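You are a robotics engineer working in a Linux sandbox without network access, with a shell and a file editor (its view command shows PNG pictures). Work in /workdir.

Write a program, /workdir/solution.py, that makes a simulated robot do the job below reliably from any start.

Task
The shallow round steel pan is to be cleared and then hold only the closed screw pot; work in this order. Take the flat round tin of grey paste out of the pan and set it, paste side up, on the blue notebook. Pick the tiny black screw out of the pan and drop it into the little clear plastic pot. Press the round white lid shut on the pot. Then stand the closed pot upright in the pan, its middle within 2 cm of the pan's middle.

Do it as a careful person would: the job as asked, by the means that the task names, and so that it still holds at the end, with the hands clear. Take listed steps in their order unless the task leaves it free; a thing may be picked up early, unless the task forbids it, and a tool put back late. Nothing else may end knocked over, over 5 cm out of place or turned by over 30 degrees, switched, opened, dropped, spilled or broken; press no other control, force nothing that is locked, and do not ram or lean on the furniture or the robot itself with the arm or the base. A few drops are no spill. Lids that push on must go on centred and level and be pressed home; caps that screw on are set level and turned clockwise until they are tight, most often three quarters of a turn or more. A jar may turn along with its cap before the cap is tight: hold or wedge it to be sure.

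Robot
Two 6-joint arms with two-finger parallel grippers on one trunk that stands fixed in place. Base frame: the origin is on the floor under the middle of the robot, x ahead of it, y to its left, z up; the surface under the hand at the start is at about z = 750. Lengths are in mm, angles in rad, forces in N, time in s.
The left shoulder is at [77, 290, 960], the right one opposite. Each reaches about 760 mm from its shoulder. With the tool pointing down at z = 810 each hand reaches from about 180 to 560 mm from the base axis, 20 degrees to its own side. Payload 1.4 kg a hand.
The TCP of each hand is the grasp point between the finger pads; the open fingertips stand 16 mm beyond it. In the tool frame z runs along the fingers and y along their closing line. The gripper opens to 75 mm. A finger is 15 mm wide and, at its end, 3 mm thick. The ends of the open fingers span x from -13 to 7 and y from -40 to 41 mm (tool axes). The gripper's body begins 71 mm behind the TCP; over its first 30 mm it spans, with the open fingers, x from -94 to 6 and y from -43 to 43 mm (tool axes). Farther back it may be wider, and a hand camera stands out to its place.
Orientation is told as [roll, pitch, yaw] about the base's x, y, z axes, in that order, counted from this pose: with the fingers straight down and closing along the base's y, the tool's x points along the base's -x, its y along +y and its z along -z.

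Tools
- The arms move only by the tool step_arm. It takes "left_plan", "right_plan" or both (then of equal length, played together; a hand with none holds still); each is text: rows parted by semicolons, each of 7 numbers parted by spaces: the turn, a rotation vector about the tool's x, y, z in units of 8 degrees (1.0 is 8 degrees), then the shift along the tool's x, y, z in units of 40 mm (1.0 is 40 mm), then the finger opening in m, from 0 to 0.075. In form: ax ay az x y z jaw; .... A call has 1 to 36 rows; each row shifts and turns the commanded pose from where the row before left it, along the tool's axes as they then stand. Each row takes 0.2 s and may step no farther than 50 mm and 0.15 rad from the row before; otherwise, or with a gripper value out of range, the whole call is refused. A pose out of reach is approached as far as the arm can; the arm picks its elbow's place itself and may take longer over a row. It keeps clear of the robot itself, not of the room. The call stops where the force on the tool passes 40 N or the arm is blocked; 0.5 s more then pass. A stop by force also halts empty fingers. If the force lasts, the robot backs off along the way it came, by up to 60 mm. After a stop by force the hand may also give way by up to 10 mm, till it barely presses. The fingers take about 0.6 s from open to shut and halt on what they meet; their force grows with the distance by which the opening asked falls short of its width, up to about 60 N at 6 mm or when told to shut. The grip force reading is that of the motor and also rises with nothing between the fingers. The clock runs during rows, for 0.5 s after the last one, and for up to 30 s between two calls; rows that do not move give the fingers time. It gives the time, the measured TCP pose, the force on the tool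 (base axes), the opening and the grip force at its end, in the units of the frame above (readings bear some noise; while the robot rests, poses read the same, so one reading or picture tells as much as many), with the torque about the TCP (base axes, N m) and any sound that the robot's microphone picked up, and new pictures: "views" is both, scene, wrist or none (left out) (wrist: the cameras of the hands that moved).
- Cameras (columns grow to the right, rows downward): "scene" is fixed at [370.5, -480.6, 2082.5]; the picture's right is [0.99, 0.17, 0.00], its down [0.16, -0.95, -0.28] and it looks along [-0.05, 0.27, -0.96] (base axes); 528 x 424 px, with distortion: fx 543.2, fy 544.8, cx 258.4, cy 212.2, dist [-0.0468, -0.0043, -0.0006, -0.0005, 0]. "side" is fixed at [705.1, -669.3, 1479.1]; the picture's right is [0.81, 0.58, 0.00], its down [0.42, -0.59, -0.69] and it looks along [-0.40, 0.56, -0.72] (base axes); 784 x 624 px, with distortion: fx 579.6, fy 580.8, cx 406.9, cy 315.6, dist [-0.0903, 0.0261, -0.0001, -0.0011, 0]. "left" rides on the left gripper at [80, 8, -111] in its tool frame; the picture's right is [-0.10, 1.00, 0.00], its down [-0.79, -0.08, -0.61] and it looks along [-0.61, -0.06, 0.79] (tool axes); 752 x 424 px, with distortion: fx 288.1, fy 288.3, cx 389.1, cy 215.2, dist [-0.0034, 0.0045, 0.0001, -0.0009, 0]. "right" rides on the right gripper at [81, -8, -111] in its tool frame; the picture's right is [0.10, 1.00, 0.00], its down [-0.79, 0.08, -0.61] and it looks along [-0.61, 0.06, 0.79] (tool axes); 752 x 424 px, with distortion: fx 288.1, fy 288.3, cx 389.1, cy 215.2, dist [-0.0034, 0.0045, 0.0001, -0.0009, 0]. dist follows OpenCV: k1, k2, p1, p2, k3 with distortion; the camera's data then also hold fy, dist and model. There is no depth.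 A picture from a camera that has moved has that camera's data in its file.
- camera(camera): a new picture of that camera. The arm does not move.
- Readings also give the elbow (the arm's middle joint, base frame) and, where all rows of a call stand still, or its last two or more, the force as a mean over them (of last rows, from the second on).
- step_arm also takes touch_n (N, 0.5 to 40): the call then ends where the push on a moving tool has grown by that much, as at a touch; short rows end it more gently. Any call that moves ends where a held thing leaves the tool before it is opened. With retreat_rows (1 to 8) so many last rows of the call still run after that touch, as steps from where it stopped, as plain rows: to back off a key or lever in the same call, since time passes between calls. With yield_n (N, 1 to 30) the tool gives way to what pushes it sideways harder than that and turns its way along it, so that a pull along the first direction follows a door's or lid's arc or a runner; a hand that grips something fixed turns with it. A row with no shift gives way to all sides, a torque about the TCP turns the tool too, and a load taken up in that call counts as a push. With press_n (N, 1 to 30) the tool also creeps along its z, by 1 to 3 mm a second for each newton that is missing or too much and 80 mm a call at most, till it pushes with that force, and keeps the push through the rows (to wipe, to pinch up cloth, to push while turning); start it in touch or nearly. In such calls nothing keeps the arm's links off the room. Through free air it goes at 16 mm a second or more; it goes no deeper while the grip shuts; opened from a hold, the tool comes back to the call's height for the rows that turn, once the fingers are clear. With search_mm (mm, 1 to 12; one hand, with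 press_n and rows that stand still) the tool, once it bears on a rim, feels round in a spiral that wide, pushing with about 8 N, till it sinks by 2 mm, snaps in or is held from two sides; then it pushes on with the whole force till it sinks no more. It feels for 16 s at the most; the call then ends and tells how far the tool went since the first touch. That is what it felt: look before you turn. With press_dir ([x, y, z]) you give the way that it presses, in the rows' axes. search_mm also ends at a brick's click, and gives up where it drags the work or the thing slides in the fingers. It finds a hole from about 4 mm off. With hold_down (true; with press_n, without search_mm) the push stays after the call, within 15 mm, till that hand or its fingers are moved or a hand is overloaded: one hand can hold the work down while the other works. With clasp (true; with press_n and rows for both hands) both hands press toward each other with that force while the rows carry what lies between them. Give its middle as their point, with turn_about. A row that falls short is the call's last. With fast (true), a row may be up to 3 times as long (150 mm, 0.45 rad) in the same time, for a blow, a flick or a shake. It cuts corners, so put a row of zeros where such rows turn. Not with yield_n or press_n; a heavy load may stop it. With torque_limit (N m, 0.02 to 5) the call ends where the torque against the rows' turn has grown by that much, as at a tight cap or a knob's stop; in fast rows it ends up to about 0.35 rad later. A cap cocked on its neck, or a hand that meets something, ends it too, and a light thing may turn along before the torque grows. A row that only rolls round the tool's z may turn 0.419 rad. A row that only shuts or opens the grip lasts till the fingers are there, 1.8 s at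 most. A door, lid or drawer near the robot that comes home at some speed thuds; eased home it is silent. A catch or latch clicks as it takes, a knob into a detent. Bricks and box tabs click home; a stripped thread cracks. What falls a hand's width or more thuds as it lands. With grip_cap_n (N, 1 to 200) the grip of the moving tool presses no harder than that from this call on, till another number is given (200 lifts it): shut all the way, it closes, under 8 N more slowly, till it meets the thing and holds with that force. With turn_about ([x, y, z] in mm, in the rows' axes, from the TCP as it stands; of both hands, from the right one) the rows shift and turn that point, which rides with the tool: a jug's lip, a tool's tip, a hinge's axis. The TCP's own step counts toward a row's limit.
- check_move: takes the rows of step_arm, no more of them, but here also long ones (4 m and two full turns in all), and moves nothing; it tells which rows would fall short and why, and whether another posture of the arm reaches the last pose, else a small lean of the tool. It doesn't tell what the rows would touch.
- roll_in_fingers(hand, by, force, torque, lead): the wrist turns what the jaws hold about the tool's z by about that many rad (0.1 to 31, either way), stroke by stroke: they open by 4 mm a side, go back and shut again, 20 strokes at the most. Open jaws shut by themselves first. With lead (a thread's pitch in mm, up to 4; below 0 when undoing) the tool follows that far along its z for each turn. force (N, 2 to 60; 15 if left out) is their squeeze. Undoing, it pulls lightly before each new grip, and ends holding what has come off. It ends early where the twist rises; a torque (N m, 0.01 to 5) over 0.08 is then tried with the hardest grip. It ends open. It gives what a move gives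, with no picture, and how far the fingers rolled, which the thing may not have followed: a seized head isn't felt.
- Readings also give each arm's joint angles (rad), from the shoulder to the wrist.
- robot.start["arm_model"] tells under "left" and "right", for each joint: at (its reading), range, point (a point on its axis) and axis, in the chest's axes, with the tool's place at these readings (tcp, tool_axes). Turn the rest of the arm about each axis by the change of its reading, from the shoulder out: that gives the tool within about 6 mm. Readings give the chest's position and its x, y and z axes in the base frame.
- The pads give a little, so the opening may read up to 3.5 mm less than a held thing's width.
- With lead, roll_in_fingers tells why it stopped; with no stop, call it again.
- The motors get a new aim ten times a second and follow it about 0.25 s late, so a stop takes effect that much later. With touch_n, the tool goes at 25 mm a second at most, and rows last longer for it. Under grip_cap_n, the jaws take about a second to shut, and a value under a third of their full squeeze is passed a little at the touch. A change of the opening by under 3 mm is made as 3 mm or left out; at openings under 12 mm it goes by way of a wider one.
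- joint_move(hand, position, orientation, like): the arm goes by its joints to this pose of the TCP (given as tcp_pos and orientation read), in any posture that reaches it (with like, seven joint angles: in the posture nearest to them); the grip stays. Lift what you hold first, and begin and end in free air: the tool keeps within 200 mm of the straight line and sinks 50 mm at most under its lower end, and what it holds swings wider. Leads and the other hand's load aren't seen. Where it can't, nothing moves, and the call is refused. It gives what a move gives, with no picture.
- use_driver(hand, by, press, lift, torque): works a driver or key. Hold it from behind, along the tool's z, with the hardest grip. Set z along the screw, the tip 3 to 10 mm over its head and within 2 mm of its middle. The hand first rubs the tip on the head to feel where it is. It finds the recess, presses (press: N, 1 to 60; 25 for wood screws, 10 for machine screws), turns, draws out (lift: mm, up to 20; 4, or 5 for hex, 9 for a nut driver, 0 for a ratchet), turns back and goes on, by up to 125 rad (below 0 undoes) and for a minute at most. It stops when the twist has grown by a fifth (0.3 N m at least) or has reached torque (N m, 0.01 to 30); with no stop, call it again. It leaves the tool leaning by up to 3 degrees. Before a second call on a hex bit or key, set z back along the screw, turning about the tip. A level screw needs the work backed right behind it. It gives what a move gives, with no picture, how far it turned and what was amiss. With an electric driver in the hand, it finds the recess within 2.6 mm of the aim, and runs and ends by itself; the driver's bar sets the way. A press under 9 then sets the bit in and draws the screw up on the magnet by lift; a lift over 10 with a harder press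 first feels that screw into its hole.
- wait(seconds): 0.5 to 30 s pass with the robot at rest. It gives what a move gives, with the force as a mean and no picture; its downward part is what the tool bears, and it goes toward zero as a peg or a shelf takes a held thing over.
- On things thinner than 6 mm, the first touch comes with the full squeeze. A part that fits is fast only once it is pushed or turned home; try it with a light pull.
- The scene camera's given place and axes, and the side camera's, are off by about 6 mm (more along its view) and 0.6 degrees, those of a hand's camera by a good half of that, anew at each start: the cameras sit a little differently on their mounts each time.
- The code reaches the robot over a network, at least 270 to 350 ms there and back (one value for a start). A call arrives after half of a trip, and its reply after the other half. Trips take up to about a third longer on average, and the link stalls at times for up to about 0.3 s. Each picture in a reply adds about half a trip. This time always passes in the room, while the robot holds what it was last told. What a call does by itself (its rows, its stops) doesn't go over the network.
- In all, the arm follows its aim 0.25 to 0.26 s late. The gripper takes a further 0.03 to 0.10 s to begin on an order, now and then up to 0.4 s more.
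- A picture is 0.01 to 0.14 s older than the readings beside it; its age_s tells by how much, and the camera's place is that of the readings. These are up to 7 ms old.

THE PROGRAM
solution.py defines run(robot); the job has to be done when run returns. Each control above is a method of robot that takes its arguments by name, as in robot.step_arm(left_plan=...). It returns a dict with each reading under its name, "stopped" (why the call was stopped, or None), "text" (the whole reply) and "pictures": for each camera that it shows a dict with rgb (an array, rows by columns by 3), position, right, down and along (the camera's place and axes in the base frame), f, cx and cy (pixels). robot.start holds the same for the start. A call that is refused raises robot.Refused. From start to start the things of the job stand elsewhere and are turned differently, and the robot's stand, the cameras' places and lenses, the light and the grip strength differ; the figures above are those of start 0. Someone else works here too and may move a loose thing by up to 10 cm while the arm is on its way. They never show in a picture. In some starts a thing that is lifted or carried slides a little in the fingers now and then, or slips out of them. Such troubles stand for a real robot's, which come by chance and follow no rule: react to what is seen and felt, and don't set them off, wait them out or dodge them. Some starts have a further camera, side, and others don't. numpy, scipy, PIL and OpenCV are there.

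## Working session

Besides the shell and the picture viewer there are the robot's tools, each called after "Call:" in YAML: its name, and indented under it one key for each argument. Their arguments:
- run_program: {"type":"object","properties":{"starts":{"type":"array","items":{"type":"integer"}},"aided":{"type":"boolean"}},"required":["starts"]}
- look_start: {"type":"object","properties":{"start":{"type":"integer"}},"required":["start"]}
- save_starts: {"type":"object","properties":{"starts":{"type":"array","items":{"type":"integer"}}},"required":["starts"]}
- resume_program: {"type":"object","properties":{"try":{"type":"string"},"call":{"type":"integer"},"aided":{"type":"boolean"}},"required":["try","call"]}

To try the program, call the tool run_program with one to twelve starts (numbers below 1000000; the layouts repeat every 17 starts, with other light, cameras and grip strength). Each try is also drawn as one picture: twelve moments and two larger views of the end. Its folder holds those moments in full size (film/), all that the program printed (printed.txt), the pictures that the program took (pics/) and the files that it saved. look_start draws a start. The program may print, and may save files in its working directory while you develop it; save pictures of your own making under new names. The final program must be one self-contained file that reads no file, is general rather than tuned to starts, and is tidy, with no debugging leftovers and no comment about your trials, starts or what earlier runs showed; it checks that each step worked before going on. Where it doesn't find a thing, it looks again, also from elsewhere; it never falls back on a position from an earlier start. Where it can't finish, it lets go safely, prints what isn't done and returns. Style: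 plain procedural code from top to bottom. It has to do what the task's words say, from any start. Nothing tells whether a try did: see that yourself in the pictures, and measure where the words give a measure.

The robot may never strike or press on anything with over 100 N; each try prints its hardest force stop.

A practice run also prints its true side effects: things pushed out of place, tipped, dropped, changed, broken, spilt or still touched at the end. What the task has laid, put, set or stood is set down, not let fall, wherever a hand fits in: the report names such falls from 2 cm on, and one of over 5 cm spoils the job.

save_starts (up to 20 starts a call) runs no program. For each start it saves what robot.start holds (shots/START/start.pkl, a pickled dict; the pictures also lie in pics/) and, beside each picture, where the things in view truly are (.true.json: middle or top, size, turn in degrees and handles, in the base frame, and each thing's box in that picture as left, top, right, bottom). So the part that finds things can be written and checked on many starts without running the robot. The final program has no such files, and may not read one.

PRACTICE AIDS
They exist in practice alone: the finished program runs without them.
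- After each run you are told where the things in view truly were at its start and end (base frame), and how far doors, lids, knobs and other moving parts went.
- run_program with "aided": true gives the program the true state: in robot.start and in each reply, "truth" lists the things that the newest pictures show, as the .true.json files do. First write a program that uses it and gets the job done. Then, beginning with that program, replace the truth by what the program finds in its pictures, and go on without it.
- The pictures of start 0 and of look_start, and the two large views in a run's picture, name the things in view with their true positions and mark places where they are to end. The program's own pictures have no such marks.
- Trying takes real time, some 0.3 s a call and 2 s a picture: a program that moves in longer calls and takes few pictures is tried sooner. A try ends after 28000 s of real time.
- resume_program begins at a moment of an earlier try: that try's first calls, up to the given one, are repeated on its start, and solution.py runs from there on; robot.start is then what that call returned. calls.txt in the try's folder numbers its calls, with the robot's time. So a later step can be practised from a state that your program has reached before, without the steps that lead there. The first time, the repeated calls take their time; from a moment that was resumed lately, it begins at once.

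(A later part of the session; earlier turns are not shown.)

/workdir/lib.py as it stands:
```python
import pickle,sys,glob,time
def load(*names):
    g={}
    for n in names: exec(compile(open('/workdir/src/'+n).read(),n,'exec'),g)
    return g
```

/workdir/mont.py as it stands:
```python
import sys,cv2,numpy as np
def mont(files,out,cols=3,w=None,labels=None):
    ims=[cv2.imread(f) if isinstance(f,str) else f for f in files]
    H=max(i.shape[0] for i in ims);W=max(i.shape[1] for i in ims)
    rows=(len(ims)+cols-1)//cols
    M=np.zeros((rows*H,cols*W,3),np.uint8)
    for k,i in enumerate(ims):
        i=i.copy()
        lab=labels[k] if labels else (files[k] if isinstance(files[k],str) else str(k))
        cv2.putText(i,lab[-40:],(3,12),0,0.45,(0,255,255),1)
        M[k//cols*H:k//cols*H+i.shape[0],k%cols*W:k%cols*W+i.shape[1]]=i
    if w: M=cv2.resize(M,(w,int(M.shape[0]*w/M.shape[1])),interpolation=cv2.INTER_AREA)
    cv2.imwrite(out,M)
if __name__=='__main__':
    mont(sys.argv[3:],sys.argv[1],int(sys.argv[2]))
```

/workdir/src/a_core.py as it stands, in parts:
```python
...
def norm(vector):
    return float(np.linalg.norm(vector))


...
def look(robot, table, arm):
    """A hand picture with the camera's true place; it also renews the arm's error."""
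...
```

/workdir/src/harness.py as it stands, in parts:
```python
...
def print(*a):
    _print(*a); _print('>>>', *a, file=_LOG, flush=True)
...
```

```bash
cd /workdir && cat > an21.py <<'EOF'
import sys,pickle,numpy as np
from lib import load
np.set_printoptions(precision=3,suppress=True,linewidth=200)
G=load('a_core.py')
for d in ['012_start5','012_start20','012_start24']:
    start,log,views=pickle.load(open('runs/'+d+'/log.pkl','rb')); M=pickle.load(open('runs/'+d+'/moves.pkl','rb'))
    for hand in ('left','right'):
        arm=G['new_arm'](start,hand); X=[];T=[]
        for m in M:
            if m['hand']!=hand: continue
            n,k,r=log[m['call']-1]
            if r.get('stopped') or 'press_n' in k: break
            J=G['forward'](arm,m['q'])[2].copy(); J[:3]/=1000
            w=np.r_[r[hand+'_contact_force'],r[hand+'_moment']]
            X.append(m['aims'][-1]-m['q']); T.append(-J.T@w)
        X=np.array(X);T=np.array(T)
        if len(X)<8: continue
        print(d,hand,len(X))
        for j in range(6):
            A=np.c_[X[:,j],np.ones(len(X))]; c=np.linalg.lstsq(A,T[:,j],rcond=None)[0]
            print('  j',j,'K',c.round(2),'res',(T[:,j]-A@c).std().round(3),'-> rad',((T[:,j]-A@c).std()/c[0]).round(4),'sd x',X[:,j].std().round(4))
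print(log[M[-1]['call']-1][2]['text'])
EOF
python3 an21.py; python3 - <<'EOF'
import pickle
start,log,views=pickle.load(open('/workdir/runs/012_start5/log.pkl','rb'))
print(log[118][2]['text']); print(log[118][2].keys())
EOF
```

```text
012_start5 left 45
  j 0 K [17.15  0.04] res 0.254 -> rad 0.0148 sd x 0.0015
  j 1 K [18.6   0.04] res 0.533 -> rad 0.0287 sd x 0.0115
  j 2 K [15.4   0.01] res 1.018 -> rad 0.0661 sd x 0.0054
  j 3 K [-4.95  0.01] res 0.805 -> rad -0.1625 sd x 0.0127
  j 4 K [12.2   0.02] res 0.096 -> rad 0.0079 sd x 0.0033
  j 5 K [1.74 0.  ] res 0.041 -> rad 0.0236 sd x 0.0019
012_start5 right 22
  j 0 K [32.87 -0.08] res 0.249 -> rad 0.0076 sd x 0.0014
  j 1 K [32.53 -0.16] res 0.745 -> rad 0.0229 sd x 0.011
  j 2 K [12.63 -0.09] res 1.218 -> rad 0.0964 sd x 0.0144
  j 3 K [11.9  -0.14] res 0.963 -> rad 0.0809 sd x 0.0107
  j 4 K [2.52 0.03] res 0.102 -> rad 0.0405 sd x 0.0028
  j 5 K [-0.01 -0.02] res 0.102 -> rad -7.6428 sd x 0.0023
012_start20 left 63
  j 0 K [13.71 -0.01] res 0.221 -> rad 0.0161 sd x 0.0024
  j 1 K [35.31 -0.  ] res 0.513 -> rad 0.0145 sd x 0.0177
  j 2 K [65.76  0.16] res 0.788 -> rad 0.012 sd x 0.0049
  j 3 K [25.62  0.  ] res 0.662 -> rad 0.0258 sd x 0.0101
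  j 4 K [5.68 0.02] res 0.099 -> rad 0.0174 sd x 0.0041
  j 5 K [2.56 0.01] res 0.045 -> rad 0.0174 sd x 0.003
012_start20 right 8
  j 0 K [70.91  0.21] res 0.244 -> rad 0.0034 sd x 0.0008
  j 1 K [-2.56  0.09] res 0.998 -> rad -0.39 sd x 0.0093
  j 2 K [105.08  -0.09] res 1.11 -> rad 0.0106 sd x 0.0101
  j 3 K [-76.21  -0.41] res 0.946 -> rad -0.0124 sd x 0.0068
  j 4 K [19.42 -0.06] res 0.106 -> rad 0.0055 sd x 0.0032
  j 5 K [21.37 -0.02] res 0.112 -> rad 0.0052 sd x 0.0026
012_start24 left 39
  j 0 K [8.35 0.01] res 0.221 -> rad 0.0265 sd x 0.0028
  j 1 K [15.05 -0.23] res 0.455 -> rad 0.0303 sd x 0.0114
  j 2 K [14.21 -0.24] res 0.86 -> rad 0.0605 sd x 0.005
  j 3 K [42.69 -0.29] res 0.628 -> rad 0.0147 sd x 0.0059
  j 4 K [2.85 0.02] res 0.098 -> rad 0.0342 sd x 0.0029
  j 5 K [5.34 0.02] res 0.044 -> rad 0.0082 sd x 0.0036
012_start24 right 18
  j 0 K [4.41 0.02] res 0.221 -> rad 0.0502 sd x 0.002
  j 1 K [17.34 -0.19] res 0.838 -> rad 0.0483 sd x 0.0116
  j 2 K [112.    -0.84] res 1.035 -> rad 0.0092 sd x 0.0061
  j 3 K [-16.33  -0.45] res 1.025 -> rad -0.0627 sd x 0.0065
  j 4 K [14.46 -0.01] res 0.102 -> rad 0.007 sd x 0.0043
  j 5 K [ 2.81 -0.04] res 0.106 -> rad 0.0377 sd x 0.0035
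time_s: 330.0
left_tcp_pos: [264.7, 421.3, 975.6]
left_orientation: [0.021, -0.042, -0.082]
left_contact_force: [3.0, 1.9, -0.5]
left_moment: [0.01, 0.03, 0.03]
left_finger_gap: 49.4
left_finger_force: 0.1
left_joint angles: [-0.443, -0.031, 0.0, 1.868, 1.258, 1.569, -0.524]
left_elbow: [70.0, 304.9, 1224.0]
right_tcp_pos: [266.5, -422.5, 969.5]
right_orientation: [0.007, 0.012, 0.064]
right_contact_force: [0.4, 0.2, 0.5]
right_moment: [-0.01, -0.03, -0.01]
right_finger_gap: 54.0
right_finger_force: 0.0
right_joint angles: [-0.447, 0.033, 0.0, 1.834, 1.286, 1.571, -0.51]
right_elbow: [86.0, -311.9, 1224.0]
left joints allow a turn about the tool's z of: [1.571, -2.793]
chest position: [0.1, -0.1, 959.9]
chest axes: [[1.0, 0.0, 0.0], [0.0, 1.0, 0.0], [0.0, 0.0, 1.0]]
time_s: 301.4
left_tcp_pos: [473.2, 295.7, 789.5]
left_orientation: [0.005, -0.23, 0.012]
left_contact_force: [-4.2, -0.6, 17.2]
left_mean force: [-3.54, 0.21, 16.2]
left_moment: [-0.02, 0.49, 0.04]
left_finger_gap: 16.2
left_finger_force: 0.0
left_joint angles: [0.012, 0.681, 0.0, 1.677, 0.553, 1.581, 0.024]
left_elbow: [246.0, 297.9, 1165.1]
right_tcp_pos: [270.1, -430.4, 978.3]
right_orientation: [-0.044, -0.04, 0.004]
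right_contact_force: [-0.3, 0.2, -0.1]
right_mean force: [-0.25, 0.22, -0.08]
right_moment: [-0.01, -0.03, -0.03]
right_finger_gap: 54.0
right_finger_force: 0.0
right_joint angles: [-0.461, 0.0, 0.0, 1.827, 1.258, 1.592, -0.464]
right_elbow: [78.0, -308.9, 1223.9]
left joints allow a turn about the tool's z of: [2.094, -2.094]
chest position: [-0.5, -0.2, 959.9]
chest axes: [[1.0, 0.0, 0.0003], [0.0, 1.0, 0.0002], [-0.0003, -0.0002, 1.0]]
heard: snap
dict_keys(['stopped', 'text', 'time_s', 'left_tcp_pos', 'left_orientation', 'left_contact_force', 'left_mean force', 'left_moment', 'left_finger_gap', 'left_finger_force', 'left_joint angles', 'left_elbow', 'right_tcp_pos', 'right_orientation', 'right_contact_force', 'right_mean force', 'right_moment', 'right_finger_gap', 'right_finger_force', 'right_joint angles', 'right_elbow', "left joints allow a turn about the tool's z of", 'chest position', 'chest axes', 'heard', 'truth', 'pictures'])
```

```bash
cd /workdir && cat > an22.py <<'EOF'
import sys,pickle,numpy as np
np.set_printoptions(precision=1,suppress=True,linewidth=220,formatter={'float':lambda x:'%6.1f'%x})
d=sys.argv[1]; a,b=int(sys.argv[2]),int(sys.argv[3])
M=pickle.load(open('runs/'+d+'/moves.pkl','rb'))
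prev={}
for m in M:
    h=m['hand']
    if a<=m['call']<=b and h in prev:
        print('%3d %-6s'%(m['call'],m['kind'][:6]),'daim',(m['aims'][-1]-prev[h])[:5]*1000,'dq',(m['q']-m['q0'])[:5]*1000,'lag',(m['aims'][-1]-m['q'])[:5]*1000, m['tag'].split('/')[-2] if '/' in m['tag'] else '')
    prev[h]=m['aims'][-1]
EOF
python3 an22.py 012_start5 80 118; python3 an22.py 012_start20 144 185
```

```text
 80 move_e daim [ 287.3 -208.1  347.3 -141.7    2.0] dq [ 287.3 -202.9  343.2 -135.3    2.6] lag [  -0.1   -2.2   -4.6    0.0   -0.4] come_over
 82 move_e daim [  18.6   66.9   87.1 -158.9   -1.2] dq [  20.3   67.3   83.0 -162.3   -1.4] lag [  -1.8   -2.6   -0.5    3.4   -0.3] visit
 84 inch   daim [   0.6   54.6   -1.9  -28.2  -10.5] dq [  -1.4   42.8    3.0  -24.1   -8.1] lag [   0.3    9.2   -5.4   -0.8   -2.6] settle
 86 inch   daim [  -1.4   37.1    3.0  -32.4    4.0] dq [   1.0   33.5    2.5  -34.0    2.1] lag [  -2.1   12.8   -4.9    0.8   -0.7] touch_down
 88 grip   daim [   0.0    0.0    0.0    0.0    0.0] dq [   1.0    4.7   -7.0    6.5    4.8] lag [  -3.1    8.1    2.1   -5.7   -5.6] close_on
 90 move   daim [   1.2 -110.8  -56.6  145.0    5.4] dq [  -0.6  -86.4  -45.4  131.8   -0.1] lag [  -1.4  -16.3   -9.1    7.6   -0.1] rise
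 91 move_e daim [-285.8  109.0 -157.0   60.6    1.2] dq [-288.0   96.9 -168.9   63.0    2.1] lag [   0.8   -4.2    2.7    5.2   -0.9] come_over
 93 inch   daim [ -21.6   37.2   -2.1  -14.7   -4.2] dq [ -18.1   16.6    7.3  -16.0   -2.4] lag [  -2.6   16.3   -6.6    6.5   -2.7] settle
 95 inch   daim [   2.6   15.6    7.3  -20.4   16.4] dq [   1.8   22.5    2.3  -15.5   11.9] lag [  -1.8    9.4   -1.6    1.6    1.8] settle
 97 inch   daim [   1.8   20.2    2.3  -17.7   -7.1] dq [   3.4   16.1    2.2  -16.2   -1.6] lag [  -3.3   13.4   -1.5    0.2   -3.6] touch_down
 99 grip   daim [   0.0    0.0    0.0    0.0    0.0] dq [  -1.8   -0.5    0.7   -2.4   -3.3] lag [  -1.5   13.9   -2.1    2.6   -0.3] release
100 inch   daim [   1.6  -60.1    2.8   29.6   -0.4] dq [   1.1  -34.8    5.5   22.4    1.6] lag [  -1.1  -11.4   -4.8    9.8   -2.3] release
101 move   daim [   1.1  -41.9  -34.2   69.1    1.6] dq [   2.5  -38.2  -26.2   69.5    1.9] lag [  -2.5  -15.1  -12.8    9.4   -2.6] release
102 move_e daim [  -1.6  -86.5   90.1  -65.4   -2.7] dq [  -3.4  -98.1   84.6  -60.8   -4.2] lag [  -0.6   -3.5   -7.3    4.8   -1.1] come_over
104 move_e daim [  -4.8   39.4   37.0  -81.5   -3.1] dq [  -2.8   37.2   34.8  -86.1   -1.2] lag [  -2.6   -1.3   -5.2    9.4   -3.0] visit
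106 inch   daim [   0.9   50.3    0.4  -48.2   -3.5] dq [   0.9   38.9    4.9  -37.8    0.0] lag [  -2.5   10.0   -9.6   -1.0   -6.5] settle
108 inch   daim [   0.9  -12.2    4.9   -8.0   -1.2] dq [   0.1   -1.8   -1.1  -13.1   -0.6] lag [  -1.8   -0.4   -3.6    4.0   -7.1] settle
110 inch   daim [   0.1   -1.8   -1.1   13.2   -0.2] dq [   0.1    1.3    0.9    6.8    0.8] lag [  -1.8   -3.5   -5.6   10.4   -8.1] settle
112 inch   daim [   0.1  -13.1    0.9  -12.7    3.3] dq [  -1.3   -3.6   -0.3  -11.2   -0.5] lag [  -0.4  -13.0   -4.5    8.9   -4.3] settle
114 inch   daim [  -1.3   10.8   -0.3   12.1   -0.5] dq [   1.1    0.1    1.2    6.7    0.6] lag [  -2.8   -2.3   -5.9   14.3   -5.5] settle
116 inch   daim [   1.1   26.8    1.2  -21.3    2.9] dq [  -1.7   13.5    1.9  -11.4   -0.0] lag [   0.0   11.0   -6.6    4.5   -2.5] touch_down
118 press_ daim [   0.0    0.0    0.0    0.0    0.0] dq [  -0.5    6.1    1.3   -9.4   -0.1] lag [   0.5    4.9   -7.9   13.9   -2.4] shut_pot
145 move_e daim [ 461.9 -582.8  941.2 -361.4   -1.4] dq [ 461.5 -587.3  944.9 -357.7   -1.9] lag [   4.7    2.8    0.5   -5.0   -8.0] come_over
147 move_e daim [  -5.3  137.9   10.9 -136.6  -11.8] dq [  -5.4  136.3   13.3 -136.7  -15.8] lag [   4.7    4.4   -1.8   -4.9   -4.0] visit
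149 inch   daim [   0.0   59.8    1.3  -43.2   -3.8] dq [   0.8   46.7    3.9  -47.6   -1.3] lag [   3.9   17.6   -4.4   -0.4   -6.5] settle
151 inch   daim [   0.8   41.8    3.9  -40.2   -1.9] dq [  -0.4   41.8   -1.2  -34.7   -1.4] lag [   5.1   17.6    0.7   -5.9   -6.9] touch_down
153 grip   daim [   0.0    0.0    0.0    0.0    0.0] dq [  -0.6   -0.7    0.5   -0.8    0.1] lag [   5.7   18.3    0.1   -5.1   -7.0] close_on
155 move   daim [  -1.2 -132.6  -53.9  157.0    0.9] dq [   1.0 -104.4  -43.0  149.5    0.9] lag [   3.5   -9.9  -10.8    2.5   -7.0] rise
157 move_e daim [-457.9  441.4 -719.2  293.1    6.7] dq [-459.1  429.0 -722.8  296.3    6.8] lag [   4.7    2.5   -7.3   -0.7   -7.1] come_over
159 inch   daim [   5.1  -34.2   86.2  -76.0   14.8] dq [   4.0  -23.5   79.0  -73.9   12.1] lag [   5.8   -8.2   -0.2   -2.7   -4.4] settle
161 inch   daim [  -1.1   38.5   -4.4  -16.7  -14.9] dq [   0.2    8.3    4.1  -19.8   -6.6] lag [   4.5   22.0   -8.7    0.3  -12.7] settle
163 inch   daim [   0.2   -0.3    4.1    6.4    1.4] dq [   0.2    3.5    3.2    3.2   -0.5] lag [   4.5   18.2   -7.8    3.5  -10.7] settle
165 inch   daim [   0.2   17.6    3.2  -27.8    6.5] dq [  -0.3    6.2    4.0  -18.2    0.4] lag [   5.1   29.5   -8.6   -6.0   -4.6] touch_down
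167 inch   daim [  -0.3    2.6    4.0   -8.3    0.6] dq [   0.2    0.1    2.0   -2.0    1.0] lag [   4.5   32.0   -6.5  -12.3   -5.1] touch_down
169 inch   daim [   0.2    1.7    2.0   -4.2   -1.5] dq [  -0.3    1.6   -2.6    1.0   -0.0] lag [   5.0   32.1   -2.0  -17.5   -6.5] touch_down
171 inch   daim [  -0.3    5.2   -2.6    0.1    0.2] dq [   1.0    2.1   -2.5    1.4    0.1] lag [   3.7   35.3   -2.1  -18.8   -6.4] touch_down
173 inch   daim [   1.0    5.3   -2.5   -0.5   -0.3] dq [  -0.0    1.6   -2.4   -2.1    2.4] lag [   4.7   38.9   -2.2  -17.1   -9.1] touch_down
175 inch   daim [  -0.0  -21.9   -2.4   29.1    0.3] dq [   0.4   -2.5    6.5   -1.1   -0.4] lag [   4.3   19.5  -11.1   13.0   -8.5] touch_down
176 move   daim [   0.2  -63.8  -29.0   52.3    1.6] dq [  -0.4  -30.1  -31.1   63.2    0.1] lag [   4.9  -14.2   -9.0    2.1   -7.0] rise
178 move_e daim [ 464.7 -410.9  718.6 -282.0    2.6] dq [ 469.8 -424.2  707.9 -276.3    2.3] lag [  -0.2   -0.9    1.8   -3.6   -6.6] visit
180 inch   daim [   2.0  113.6   -2.5  -97.2   16.9] dq [  -0.3  103.1    4.0  -98.1   12.3] lag [   2.0    9.5   -4.7   -2.7   -2.0] settle
182 inch   daim [  -0.3   36.8    4.0  -41.8   -2.5] dq [  -0.3   25.6   -2.1  -17.6   -1.5] lag [   2.1   20.7    1.3  -26.9   -3.0] touch_down
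184 grip   daim [   0.0    0.0    0.0    0.0    0.0] dq [  -1.0   -2.2    0.3    1.8   24.8] lag [   3.1   22.9    1.1  -28.7  -27.8] release
185 inch   daim [  -1.4  -74.4   -1.8   62.9   21.3] dq [  -4.4  -37.5   -3.4   41.0    2.8] lag [   6.2  -14.1    2.6   -6.8   -9.3] release
```

```bash
cd /workdir && grep -v '^        ' runs/012_start20/trace.txt | cut -c1-200 | sed -n 68,170p | sed -e 's/shut_pot\///' -e 's/  */ /g' -e 's/([0-9]*, [0-9]*)//' -e 's/stopped in row/row/g' -e 's/; the commanded.*//' ; python3 - <<'EOF'
import pickle
start,log,views=pickle.load(open('/workdir/runs/012_start20/log.pkl','rb'))
for t in log[163][2]['truth']: print(t)
EOF
```

```text
166 l lay_lid/touch_down  tips [506.3 269.1 771.3] lean 3 gap 36.3 | pot[484, 252, 761]/3 lid[486, 252, 775]/1
168 l lay_lid/touch_down  tips [506.1 269.3 770.4] lean 3 gap 36.3 | screw[476, 252, 756]/176 pot[484, 252, 761]/4 lid[486, 252, 774]/2
170 l lay_lid/touch_down  tips [506.6 269.2 770.5] lean 3 gap 36.3 | screw[476, 252, 756]/177 pot[484, 252, 761]/3
172 l lay_lid/touch_down  tips [506.7 269.2 770.3] lean 3 gap 36.3 | lid[487, 252, 774]/3
174 l lay_lid/touch_down  tips [507.6 269.2 770.2] lean 3 gap 36.3 | screw[477, 252, 756]/177 pot[485, 252, 761]/3
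>>> While pressing the lid shut: the hand does not get down where it should.
179 l free_hand/visit  tips [330.7 144.8 788.6] lean 3 gap 36.3 | screw[484, 255, 756]/59 lid[313, 142, 792]/7
181 l free_hand/set_down/settle  tips [335.5 144. 757.5] lean 3 gap 36.3 | lid[318, 141, 762]/8
183 l free_hand/set_down/touch_down  tips [335.8 143.7 750.4] lean 2 gap 36.3 | lid[318, 141, 755]/3
189 l take/come_over/visit  tips [336.4 142.8 818.4] lean 3 gap 49.5 | lid[318, 142, 754]/0
191 l take/visit  tips [335.3 145.1 775.9] lean 3 gap 49.5 |
193 l take/settle  tips [334.4 145.5 763.5] lean 2 gap 49.5 |
195 l take/touch_down  tips [334.2 145.5 750. ] lean 2 gap 49.5 |
197 l take  tips [333.7 144.6 749.8] lean 2 gap 36.3 | lid[318, 141, 754]/0
201 l lay_lid/come_over/visit  tips [509.6 270.4 793.7] lean 1 gap 35.6 | lid[491, 253, 793]/1
203 l lay_lid/settle  tips [500.7 272. 779.5] lean 1 gap 35.6 | lid[482, 254, 779]/2
205 l lay_lid/settle  tips [503.6 269.7 780.4] lean 2 gap 35.6 | lid[485, 252, 780]/3
207 l lay_lid/settle  tips [504.6 268.6 776. ] lean 2 gap 35.6 | lid[486, 251, 775]/3
209 l lay_lid/settle  tips [504. 268.6 775.8] lean 2 gap 35.6 | pot[484, 252, 761]/4 lid[486, 251, 775]/2
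211 l lay_lid/touch_down  tips [504. 268.6 775.8] lean 2 gap 35.6 | pot[484, 252, 761]/3
213 l lay_lid/touch_down  tips [503.9 268.7 775.7] lean 2 gap 35.6 |
215 l lay_lid/touch_down  tips [503.9 268.8 775.6] lean 2 gap 35.6 | lid[486, 251, 775]/1
217 l lay_lid/touch_down  tips [504.5 268.8 775.6] lean 2 gap 35.6 |
219 l lay_lid/touch_down  tips [504.6 268.8 775.5] lean 2 gap 35.6 |
>>> While pressing the lid shut: the hand does not get down where it should.
>>> [call 221 t=556.1] row 17 (left hand): the held thing left the tool
226 l take/come_over/visit  tips [340.6 156.1 816.5] lean 3 gap 48.8 | screw[483, 256, 756]/59 pot[484, 252, 761]/2 lid[343, 166, 754]/0
228 l take/come_over/visit  tips [360. 167.2 820.3] lean 3 gap 48.8 |
230 l take/visit  tips [361.8 169.8 776.1] lean 3 gap 48.8 |
232 l take/settle  tips [360.2 169.8 761.6] lean 2 gap 48.8 |
234 l take/touch_down  tips [359.1 169.9 749.9] lean 2 gap 48.8 |
236 l take  tips [359.5 170.4 749.8] lean 2 gap 36.3 | lid[344, 167, 754]/0
239 l lay_lid/come_over/visit  tips [509.5 270.7 791.3] lean 1 gap 36.3 | lid[491, 253, 795]/0
241 l lay_lid/settle  tips [500.8 272.2 779. ] lean 1 gap 36.3 | lid[483, 255, 782]/0
243 l lay_lid/settle  tips [503.6 269.6 780.6] lean 2 gap 36.3 | lid[486, 252, 784]/1
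245 l lay_lid/settle  tips [503.4 269.9 775.5] lean 2 gap 36.3 | lid[486, 252, 779]/1
247 l lay_lid/settle  tips [501.4 270.3 774.6] lean 2 gap 36.3 | lid[484, 253, 778]/1
249 l lay_lid/touch_down  tips [503.5 270.2 771.3] lean 2 gap 36.3 | pot[484, 252, 761]/3 lid[486, 253, 775]/1
251 l lay_lid/touch_down  tips [503.6 270.2 771.2] lean 2 gap 36.3 |
253 l lay_lid/touch_down  tips [503.6 270.1 771.2] lean 2 gap 36.3 | lid[486, 253, 775]/0
255 l lay_lid/touch_down  tips [503.5 270. 771.1] lean 1 gap 36.3 | lid[486, 252, 775]/0
257 l lay_lid/touch_down  tips [503.5 269.9 771. ] lean 1 gap 36.3 | lid[486, 252, 775]/1
>>> While pressing the lid shut: the hand does not get down where it should.
260 l free_hand/visit  tips [352.9 168.9 788.8] lean 2 gap 36.3 | screw[482, 255, 756]/59 pot[483, 252, 761]/2 lid[337, 165, 792]/1
262 l free_hand/set_down/settle  tips [359.1 169. 758.8] lean 2 gap 36.3 | lid[343, 165, 763]/1
264 l free_hand/set_down/touch_down  tips [361.2 168.9 750.1] lean 2 gap 36.3 | lid[345, 165, 754]/1
270 l take/come_over/visit  tips [357.8 169.5 817.8] lean 3 gap 49.5 | lid[345, 165, 754]/0
272 l take/visit  tips [362.1 168.2 776.3] lean 3 gap 49.5 |
274 l take/settle  tips [362.7 168.1 761.1] lean 3 gap 49.5 |
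276 l take/touch_down  tips [362.3 168.3 750. ] lean 2 gap 49.2 |
278 l take  tips [362.2 167.6 749.9] lean 2 gap 36.3 |
281 l lay_lid/come_over/visit  tips [506.4 271.6 789.7] lean 1 gap 35.6 | lid[487, 254, 788]/0
283 l lay_lid/settle  tips [505.5 267.2 783.5] lean 1 gap 35.6 | lid[486, 250, 782]/1
285 l lay_lid/settle  tips [503.6 265.8 781.8] lean 1 gap 35.6 | lid[485, 248, 780]/1
287 l lay_lid/settle  tips [505.4 266.7 776.7] lean 1 gap 35.6 | pot[482, 252, 761]/1 lid[486, 249, 775]/1
289 l lay_lid/settle  tips [504.6 266.8 776.8] lean 1 gap 35.6 |
291 l lay_lid/settle  tips [503.8 267. 776.9] lean 0 gap 35.6 | pot[482, 252, 761]/3 lid[485, 250, 775]/1
293 l lay_lid/settle  tips [503.5 267.1 776.5] lean 2 gap 35.6 | pot[482, 252, 761]/2
295 l lay_lid/settle  tips [503.6 267. 776.6] lean 2 gap 35.6 | pot[482, 252, 761]/1
297 l lay_lid/touch_down  tips [504.2 266.9 776.3] lean 2 gap 35.6 | pot[482, 252, 761]/2 lid[485, 249, 775]/1
299 l lay_lid/touch_down  tips [504.5 266.8 776.3] lean 2 gap 35.6 | pot[482, 252, 761]/1 lid[486, 249, 775]/0
301 l lay_lid/touch_down  tips [505.2 266.8 776.1] lean 2 gap 35.6 | lid[486, 249, 775]/1
304 l lay_lid/touch_down  tips [506. 266.8 776.1] lean 2 gap 35.6 | lid[487, 249, 775]/1
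307 l lay_lid/touch_down  tips [506.7 266.6 776. ] lean 2 gap 35.6 | pot[483, 252, 761]/1 lid[488, 249, 775]/1
>>> While pressing the lid shut: the hand does not get down where it should.
311 l free_hand/visit  tips [357.2 166.9 788.3] lean 3 gap 35.6 | pot[482, 252, 761]/2 lid[340, 164, 787]/1
>>> [call 312 t=768.3] row 12 (left hand): the held thing left the tool
318 l take/come_over/visit  tips [359.8 164.6 820.3] lean 2 gap 49.5 | screw[480, 256, 756]/59 lid[347, 155, 754]/0
320 l take/visit  tips [364.2 158.9 775. ] lean 3 gap 49.5 |
322 l take/settle  tips [363.7 158.6 761.5] lean 2 gap 49.5 |
324 l take/touch_down  tips [364.7 158.1 749.8] lean 2 gap 49.2 |
326 l take  tips [364.6 157.9 749.8] lean 2 gap 36.3 |
329 l lay_lid/come_over/visit  tips [508.3 270.1 792. ] lean 2 gap 36.3 | lid[489, 253, 795]/1
331 l lay_lid/settle  tips [500.3 269.3 780. ] lean 2 gap 36.3 | lid[481, 252, 783]/1
333 l lay_lid/settle  tips [502. 268. 780.7] lean 2 gap 36.3 | lid[483, 251, 784]/1
335 l lay_lid/settle  tips [504.6 267. 778.7] lean 3 gap 36.3 | lid[485, 250, 782]/1
337 l lay_lid/settle  tips [502.9 267.5 775.7] lean 3 gap 36.3 | lid[484, 250, 779]/1
339 l lay_lid/touch_down  tips [504.1 267.4 771.5] lean 3 gap 36.3 | pot[482, 253, 761]/2 lid[485, 250, 775]/1
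341 l lay_lid/touch_down  tips [504.2 267.3 771.5] lean 3 gap 36.3 |
343 l lay_lid/touch_down  tips [504.5 267.3 771.4] lean 2 gap 36.3 |
346 l lay_lid/touch_down  tips [502.6 267.4 771.4] lean 2 gap 36.3 | pot[481, 253, 761]/1 lid[483, 250, 775]/0
348 l lay_lid/touch_down  tips [503.3 267.6 771.3] lean 2 gap 36.3 | lid[484, 250, 775]/0
>>> While pressing the lid shut: the hand does not get down where it should.
351 l free_hand/visit  tips [360.7 158.3 789. ] lean 3 gap 36.3 | screw[480, 256, 756]/60 pot[481, 253, 761]/2 lid[343, 155, 793]/1
353 l free_hand/set_down/settle  tips [363.7 156.2 758.3] lean 2 gap 36.3 | lid[346, 153, 762]/1
355 l free_hand/set_down/touch_down  tips [364.2 155.9 750.1] lean 2 gap 36.3 | lid[347, 153, 754]/1
>>> Not done: pressing the lid shut, standing the pot in the pan.
>>> cpu 50
{'name': 'thermal paste tin', 'centre': [300.0, -259.0, 769.0], 'size': [42.0, 42.0, 12.0], 'yaw': -15.0, 'tilt': 0, 'foot_top_z': [763.0, 775.0]}
{'name': 'notebook', 'centre': [337.0, -263.0, 756.0], 'size': [155.0, 210.0, 13.0], 'yaw': -104.0, 'tilt': 0, 'foot_top_z': [750.0, 763.0]}
{'name': 'cover screw', 'centre': [476.0, 252.0, 756.0], 'size': [5.0, 5.0, 4.0], 'yaw': -2.0, 'tilt': 177, 'foot_top_z': [754.0, 758.0]}
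{'name': 'screw pot', 'centre': [485.0, 252.0, 761.0], 'size': [31.0, 29.0, 21.0], 'yaw': 25.0, 'tilt': 3, 'foot_top_z': [750.0, 773.0]}
{'name': 'parts dish', 'top': [400.0, 33.0, 761.0], 'size': [71.0, 71.0], 'yaw': 85.0}
{'name': 'screw pot lid', 'centre': [484.0, 252.0, 778.0], 'size': [37.0, 37.0, 8.0], 'yaw': 116.0, 'tilt': 1, 'foot_top_z': [774.0, 782.0]}
{'name': 'laptop charging plug', 'centre': [635.0, 239.0, 755.0], 'size': [9.0, 8.0, 34.0], 'yaw': -180.0, 'tilt': 90, 'foot_top_z': [751.0, 760.0]}
{'name': 'steel parts dish', 'centre': [400.0, 33.0, 766.0], 'size': [112.0, 110.0, 32.0], 'yaw': 85.0, 'tilt': 0, 'foot_top_z': [750.0, 782.0]}
{'name': 'charger lead', 'centre': [621.0, 448.0, 753.0], 'corners': [[510.0, 364.0, 752.0], [635.0, 256.0, 755.0], [735.0, 566.0, 753.0], [693.0, 625.0, 761.0]], 'top_z': 764.0}
{'name': '8 GB memory module', 'centre': [780.0, 350.0, 752.0], 'size': [69.0, 30.0, 2.0], 'yaw': 102.0, 'tilt': 0, 'foot_top_z': [751.0, 753.0]}
{'name': 'test button', 'centre': [590.0, 562.0, 785.0], 'handles': [[590.0, 562.0, 786.0]], 'moves': 'slides', 'axis': [0.0, 0.0, -1.0], 'now': -0.0, 'shut_open': [0.0, 2.0]}
{'name': 'erase button', 'centre': [614.0, 562.0, 785.0], 'handles': [[614.0, 562.0, 786.0]], 'moves': 'slides', 'axis': [0.0, 0.0, -1.0], 'now': -0.0, 'shut_open': [0.0, 2.0]}
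{'name': 'paste spreader', 'centre': [560.0, -83.0, 754.0], 'size': [135.0, 8.0, 6.0], 'yaw': 94.0, 'tilt': 9, 'foot_top_z': [750.0, 757.0]}
{'name': 'laptop bottom cover', 'centre': [728.0, -4.0, 756.0], 'size': [353.0, 251.0, 10.0], 'yaw': 90.0, 'tilt': 0, 'foot_top_z': [751.0, 761.0]}
{'name': 'DVD drive', 'centre': [718.0, -15.0, 764.0], 'size': [125.0, 122.0, 9.0], 'yaw': 94.0, 'tilt': 0, 'foot_top_z': [759.0, 768.0]}
{'name': 'solid state drive', 'centre': [845.0, 280.0, 754.0], 'size': [100.0, 70.0, 7.0], 'yaw': 82.0, 'tilt': 0, 'foot_top_z': [751.0, 758.0]}
```

```bash
cd /workdir && python3 - <<'EOF'
import pickle,cv2,numpy as np
from mont import mont
start,log,views=pickle.load(open('runs/012_start20/log.pkl','rb'))
ims=[];labs=[]
for v in views:
    if v['call']+1 in (133,135,142,164):
        ims.append(log[v['call']][2]['pictures'][v['hand']]['rgb'][...,::-1].copy()); labs.append(str(v['call']+1))
mont(ims,'v/a.png',2,labels=labs)
EOF
grep -n -A3 -E '^(133|135|137|142|144|158|201|239|281|329) ' runs/012_start20/trace.txt | grep -E ' pot |^[0-9]+:' | cut -c1-150; grep -m3 'pot (scene' runs/012_start20/trace.txt
```

```text
134:133 l pot_screw/come_over/visit                  (35, 46) tips [514.2 250.8 797.3] lean 3 gap 3.6 | screw[497, 234, 799]/63
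137-        pot 12 foot 750 -> [497.3 248.5] r15.91 s-0.01
141:135 l pot_screw/come_over/visit                  (74, 103) tips [503.1 268.4 791.2] lean 3 gap 3.6 | screw[487, 251, 793]/63
144-        pot 12 foot 750 -> [503.6 269.5] r16.40 s0.98
145:137 l pot_screw/settle                           (94, 114) tips [502.6 269.  774.4] lean 2 gap 3.6 | screw[486, 252, 776]/62
146-        pot 4 foot 750 -> [503.3 269.4] r16.27 s0.78
147:142 l pot_screw/find_screw/lookouts/visit        (107, 145) tips [503.9 270.6 818.3] lean 3 gap 16.5 | screw[476, 252, 756]/177
150-        pot 12 foot 750 -> [503.6 269.5] r16.45 s0.95
151:144 l pot_screw/find_screw/lookouts/visit        (103, 123) tips [533.5 266.8 819. ] lean 3 gap 16.5 |
154-        pot 12 foot 750 -> [503.5 269.5] r16.39 s0.99
168:158 l shut_pot/lay_lid/come_over/visit           (90, 115) tips [509.3 268.5 789.6] lean 2 gap 36.3 | lid[489, 251, 793]/0
171-        pot 12 foot 750 -> [503.3 269.5] r16.26 s0.75
195:201 l shut_pot/lay_lid/come_over/visit           (102, 135) tips [509.6 270.4 793.7] lean 1 gap 35.6 | lid[491, 253, 793]/1
198-        pot 12 foot 750 -> [503.6 269.5] r16.31 s0.85
225:239 l shut_pot/lay_lid/come_over/visit           (107, 140) tips [509.5 270.7 791.3] lean 1 gap 36.3 | lid[491, 253, 795]/0
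228-        pot 12 foot 750 -> [502.9 269.8] r16.27 s0.83
253:281 l shut_pot/lay_lid/come_over/visit           (122, 145) tips [506.4 271.6 789.7] lean 1 gap 35.6 | lid[487, 254, 788]/0
256-        pot 12 foot 750 -> [502.1 269.4] r16.25 s0.67
283:329 l shut_pot/lay_lid/come_over/visit           (131, 151) tips [508.3 270.1 792. ] lean 2 gap 36.3 | lid[489, 253, 795]/1
286-        pot 12 foot 750 -> [500.5 270. ] r16.29 s0.82
        pot (scene) 400 foot 750 -> [502.8 255.6] r16.41 s0.82
        pot (scene) 30 foot 760 -> [385.2  42.4] r17.44 s0.01
        pot (scene) 400 foot 763 -> [503.6 252.7] r16.17 s0.79
```

View /workdir/v/a.png

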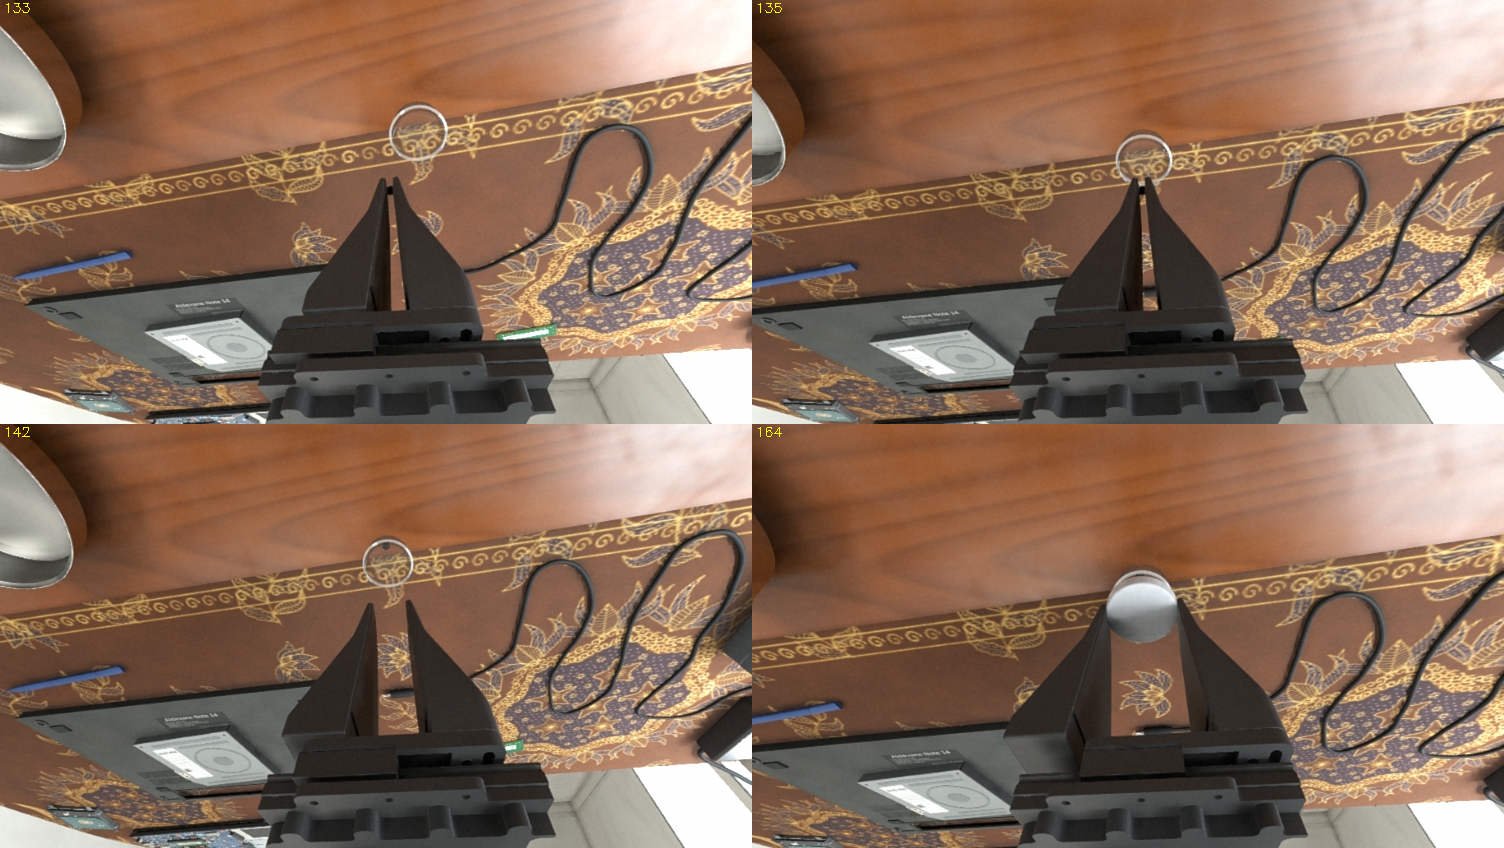

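```bash
cd /workdir && cat > loc.py <<'EOF'
# offline replay of all hand views through look(); compares things seen from hand views with the overhead picture's frame
import sys,pickle,glob,time,numpy as np,cv2
from multiprocessing import Pool
from lib import load
np.set_printoptions(precision=1,suppress=True,linewidth=200)
NAMES={'screw pot':'POT','screw pot lid':'LID','steel parts dish':'PAN'}
def one(d):
    cv2.setNumThreads(1)
    G=load(CORE,'b_see.py')
    start,log,views=pickle.load(open(d+'/log.pkl','rb'))
    arms={h:G['new_arm'](start,h) for h in ('left','right')}
    table={'scales':[]}
    sc=[r for n,k,r in log if n=='camera' and k['camera']=='scene'][0]
    scene=table['scene']=G['new_view'](sc['pictures']['scene']); G['read_table'](scene); G['add_to_map'](table,scene)
    th={t['name']:t for t in start.get('truth',[])}; th.update({t['name']:t for t in sc.get('truth',[])})
    off={}
    for n,k in NAMES.items():
        if n in th and 'centre' in th[n]:
            m,r,s=G['find_circle'](scene,G[k],th[n]['centre'][:2],35)
            if s>0.5: off[n]=(m-th[n]['centre'][:2],np.array(th[n]['centre']))
    class R:
        def camera(s,camera): return s.r
    rob=R(); out=[]; t0=time.process_time(); last=0; un=0; lines=[]
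    for v in views:
        for n,k,r in log[last:v['call']+1]: th.update({t['name']:t for t in r.get('truth',[])})
        last=v['call']; arm=arms[v['hand']]; rob.r=log[v['call']][2]
        arm['gap']=v['gap']; arm['mount']=v['mount']
        w=G['look'](rob,table,arm); un+=not w['placed']
        s=''
        for n,(o,c) in off.items():
            if np.abs(np.array(th[n]['centre'])-c).max()>1.5: continue
            if np.linalg.norm(G['tips'](arm)[:2]-c[:2])>70: continue
            m,r,sc=G['find_circle'](w,G[NAMES[n]],c[:2]+o,22)
            if sc>0.7:
                e=m-(np.array(th[n]['centre'][:2])+o); out.append(np.linalg.norm(e)); s+=' %s %s r%.2f'%(NAMES[n],e,r/G[NAMES[n]]['radius'])
                if NAMES[n]=='PAN': table['scales'].append(r/56.5)
        lines.append('%3d %s %-35s %s %s %s'%(v['call']+1,v['hand'][0],v['tag'][:35],w['placed'],w.get('agree'),G['tips'](arm))+s)
    open('v/loc_'+d.split('/')[-1]+'.txt','w').write('\n'.join(lines))
    return '%s views %d unplaced %d  err max %.1f med %.1f  cpu/view %.2f'%(d,len(views),un,max(out+[0]),np.median(out+[0]),(time.process_time()-t0)/max(len(views),1))
CORE=sys.argv[1]
ds=[d for p in sys.argv[2:] for d in sorted(glob.glob('runs/'+p))]
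with Pool(4) as p:
    for l in p.imap(one,ds): print(l,flush=True)
EOF
nproc; ls runs; OMP_NUM_THREADS=1 timeout 550 python3 loc.py a_core.py '012*' '006*'
```

```text
2
002_start0
003_start0
003_start5
004_start0
004_start5
004_start7
005_start18
005_start5
006_start19
006_start20
006_start21
006_start23
006_start24
006_start5
007_start24
007_start5
008_start24
009_start24
010_start24
010_start5
011_start24
011_start5
012_start20
012_start24
012_start5
runs/012_start20 views 141 unplaced 0  err max 13.9 med 0.5  cpu/view 0.35
runs/012_start24 views 49 unplaced 0  err max 1.0 med 0.7  cpu/view 0.43
runs/012_start5 views 90 unplaced 1  err max 0.7 med 0.2  cpu/view 0.58
runs/006_start19 views 13 unplaced 0  err max 1.5 med 0.8  cpu/view 0.65
runs/006_start20 views 13 unplaced 0  err max 0.9 med 0.5  cpu/view 0.86
runs/006_start21 views 13 unplaced 0  err max 0.5 med 0.2  cpu/view 0.75
runs/006_start23 views 13 unplaced 0  err max 0.7 med 0.3  cpu/view 0.63
runs/006_start24 views 13 unplaced 0  err max 1.3 med 0.6  cpu/view 0.65
runs/006_start5 views 13 unplaced 0  err max 0.7 med 0.4  cpu/view 0.90
```

```bash
cd /workdir && sed -n 28,52p v/loc_012_start20.txt; cat > v/dbg1.py <<'EOF'
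import sys; sys.path.insert(0,'/workdir')
import pickle,numpy as np,cv2
from lib import load
G=load('a_core.py','b_see.py')
start,log,views=pickle.load(open('/workdir/runs/012_start20/log.pkl','rb'))
arms={h:G['new_arm'](start,h) for h in ('left','right')}
table={'scales':[]}
sc=[r for n,k,r in log if n=='camera' and k['camera']=='scene'][0]
scene=table['scene']=G['new_view'](sc['pictures']['scene']); G['read_table'](scene); G['add_to_map'](table,scene)
class R:
    def camera(s,camera): return s.r
rob=R()
def show(p): return np.clip(128+p*900,0,255).astype(np.uint8)[100:560,560:1100]
for v in views:
    arm=arms[v['hand']]; rob.r=log[v['call']][2]; arm['gap']=v['gap']; arm['mount']=v['mount']
    if v['call']+1==133:
        known=table['sum']/np.maximum(table['weight'],1e-9)
        w=G['look'](rob,table,arm); p,wt=G['grain'](w)
        cv2.imwrite('/workdir/v/a.png',np.hstack([show(G['grain'](scene)[0]),show(known),show(p)]))
        break
    G['look'](rob,table,arm)
EOF
python3 v/dbg1.py
```

```text
 79 r move_tin/take/come_over/visit       True (138, 150) [409.3 -56.  819.8]
 81 r move_tin/take/visit                 True (116, 130) [410.  -57.6 779.9]
 83 r move_tin/take/settle                True (118, 128) [411.9 -56.  770.1]
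 85 r move_tin/take/settle                True (119, 129) [410.1 -57.5 769.7]
 87 r move_tin/take/touch_down            True (103, 113) [411.  -57.  753.2]
 89 r move_tin/take                       True (123, 137) [410.5 -57.6 750.2]
 93 r move_tin/come_over/visit            True (136, 165) [ 351.8 -258.5  794.2]
 95 r move_tin/come_over/visit            True (129, 151) [ 336.7 -270.6  795.8]
 97 r move_tin/come_over/visit            True (133, 151) [ 317.7 -259.7  793.8]
 99 r move_tin/set_down/settle            True (122, 135) [ 316.  -257.8  771.5]
101 r move_tin/set_down/touch_down        True (107, 121) [ 313.4 -258.4  764. ]
106 r move_tin/visit                      True (163, 184) [ 316.9 -258.4  819.4]
110 l pot_screw/choose_arm/make_ready/swe True (285, 338) [444.3 169.7 909.1]
112 l pot_screw/choose_arm/make_ready/swe True (293, 339) [329.8 158.  884.6] LID [-0.4  0.3] r1.01
114 l pot_screw/find_screw/lookouts/visit True (161, 184) [412.6  33.  810.3]
117 l pot_screw/find_screw/lookouts/visit True (145, 161) [441.3   6.  818.3]
119 l pot_screw/visit                     True (186, 211) [399.8  36.9 822.3]
121 l pot_screw/visit                     True (156, 167) [399.4  37.6 782. ]
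123 l pot_screw/settle                    True (144, 154) [399.3  35.7 768.9]
125 l pot_screw/touch_down                True (127, 140) [400.8  34.4 760.4]
128 l pot_screw/touch_down                True (136, 144) [397.3  36.8 760.4]
133 l pot_screw/come_over/visit           True (35, 46) [514.1 250.8 797.4] POT [ 0.8 13.9] r1.02
135 l pot_screw/come_over/visit           True (74, 103) [503.  268.4 791.3] POT [ 0.8 13.9] r1.02
137 l pot_screw/settle                    True (94, 114) [502.5 269.  774.6] POT [ 0.5 13.8] r1.01
142 l pot_screw/find_screw/lookouts/visit True (106, 145) [503.8 270.7 818.4] POT [ 0.8 13.9] r1.02
```

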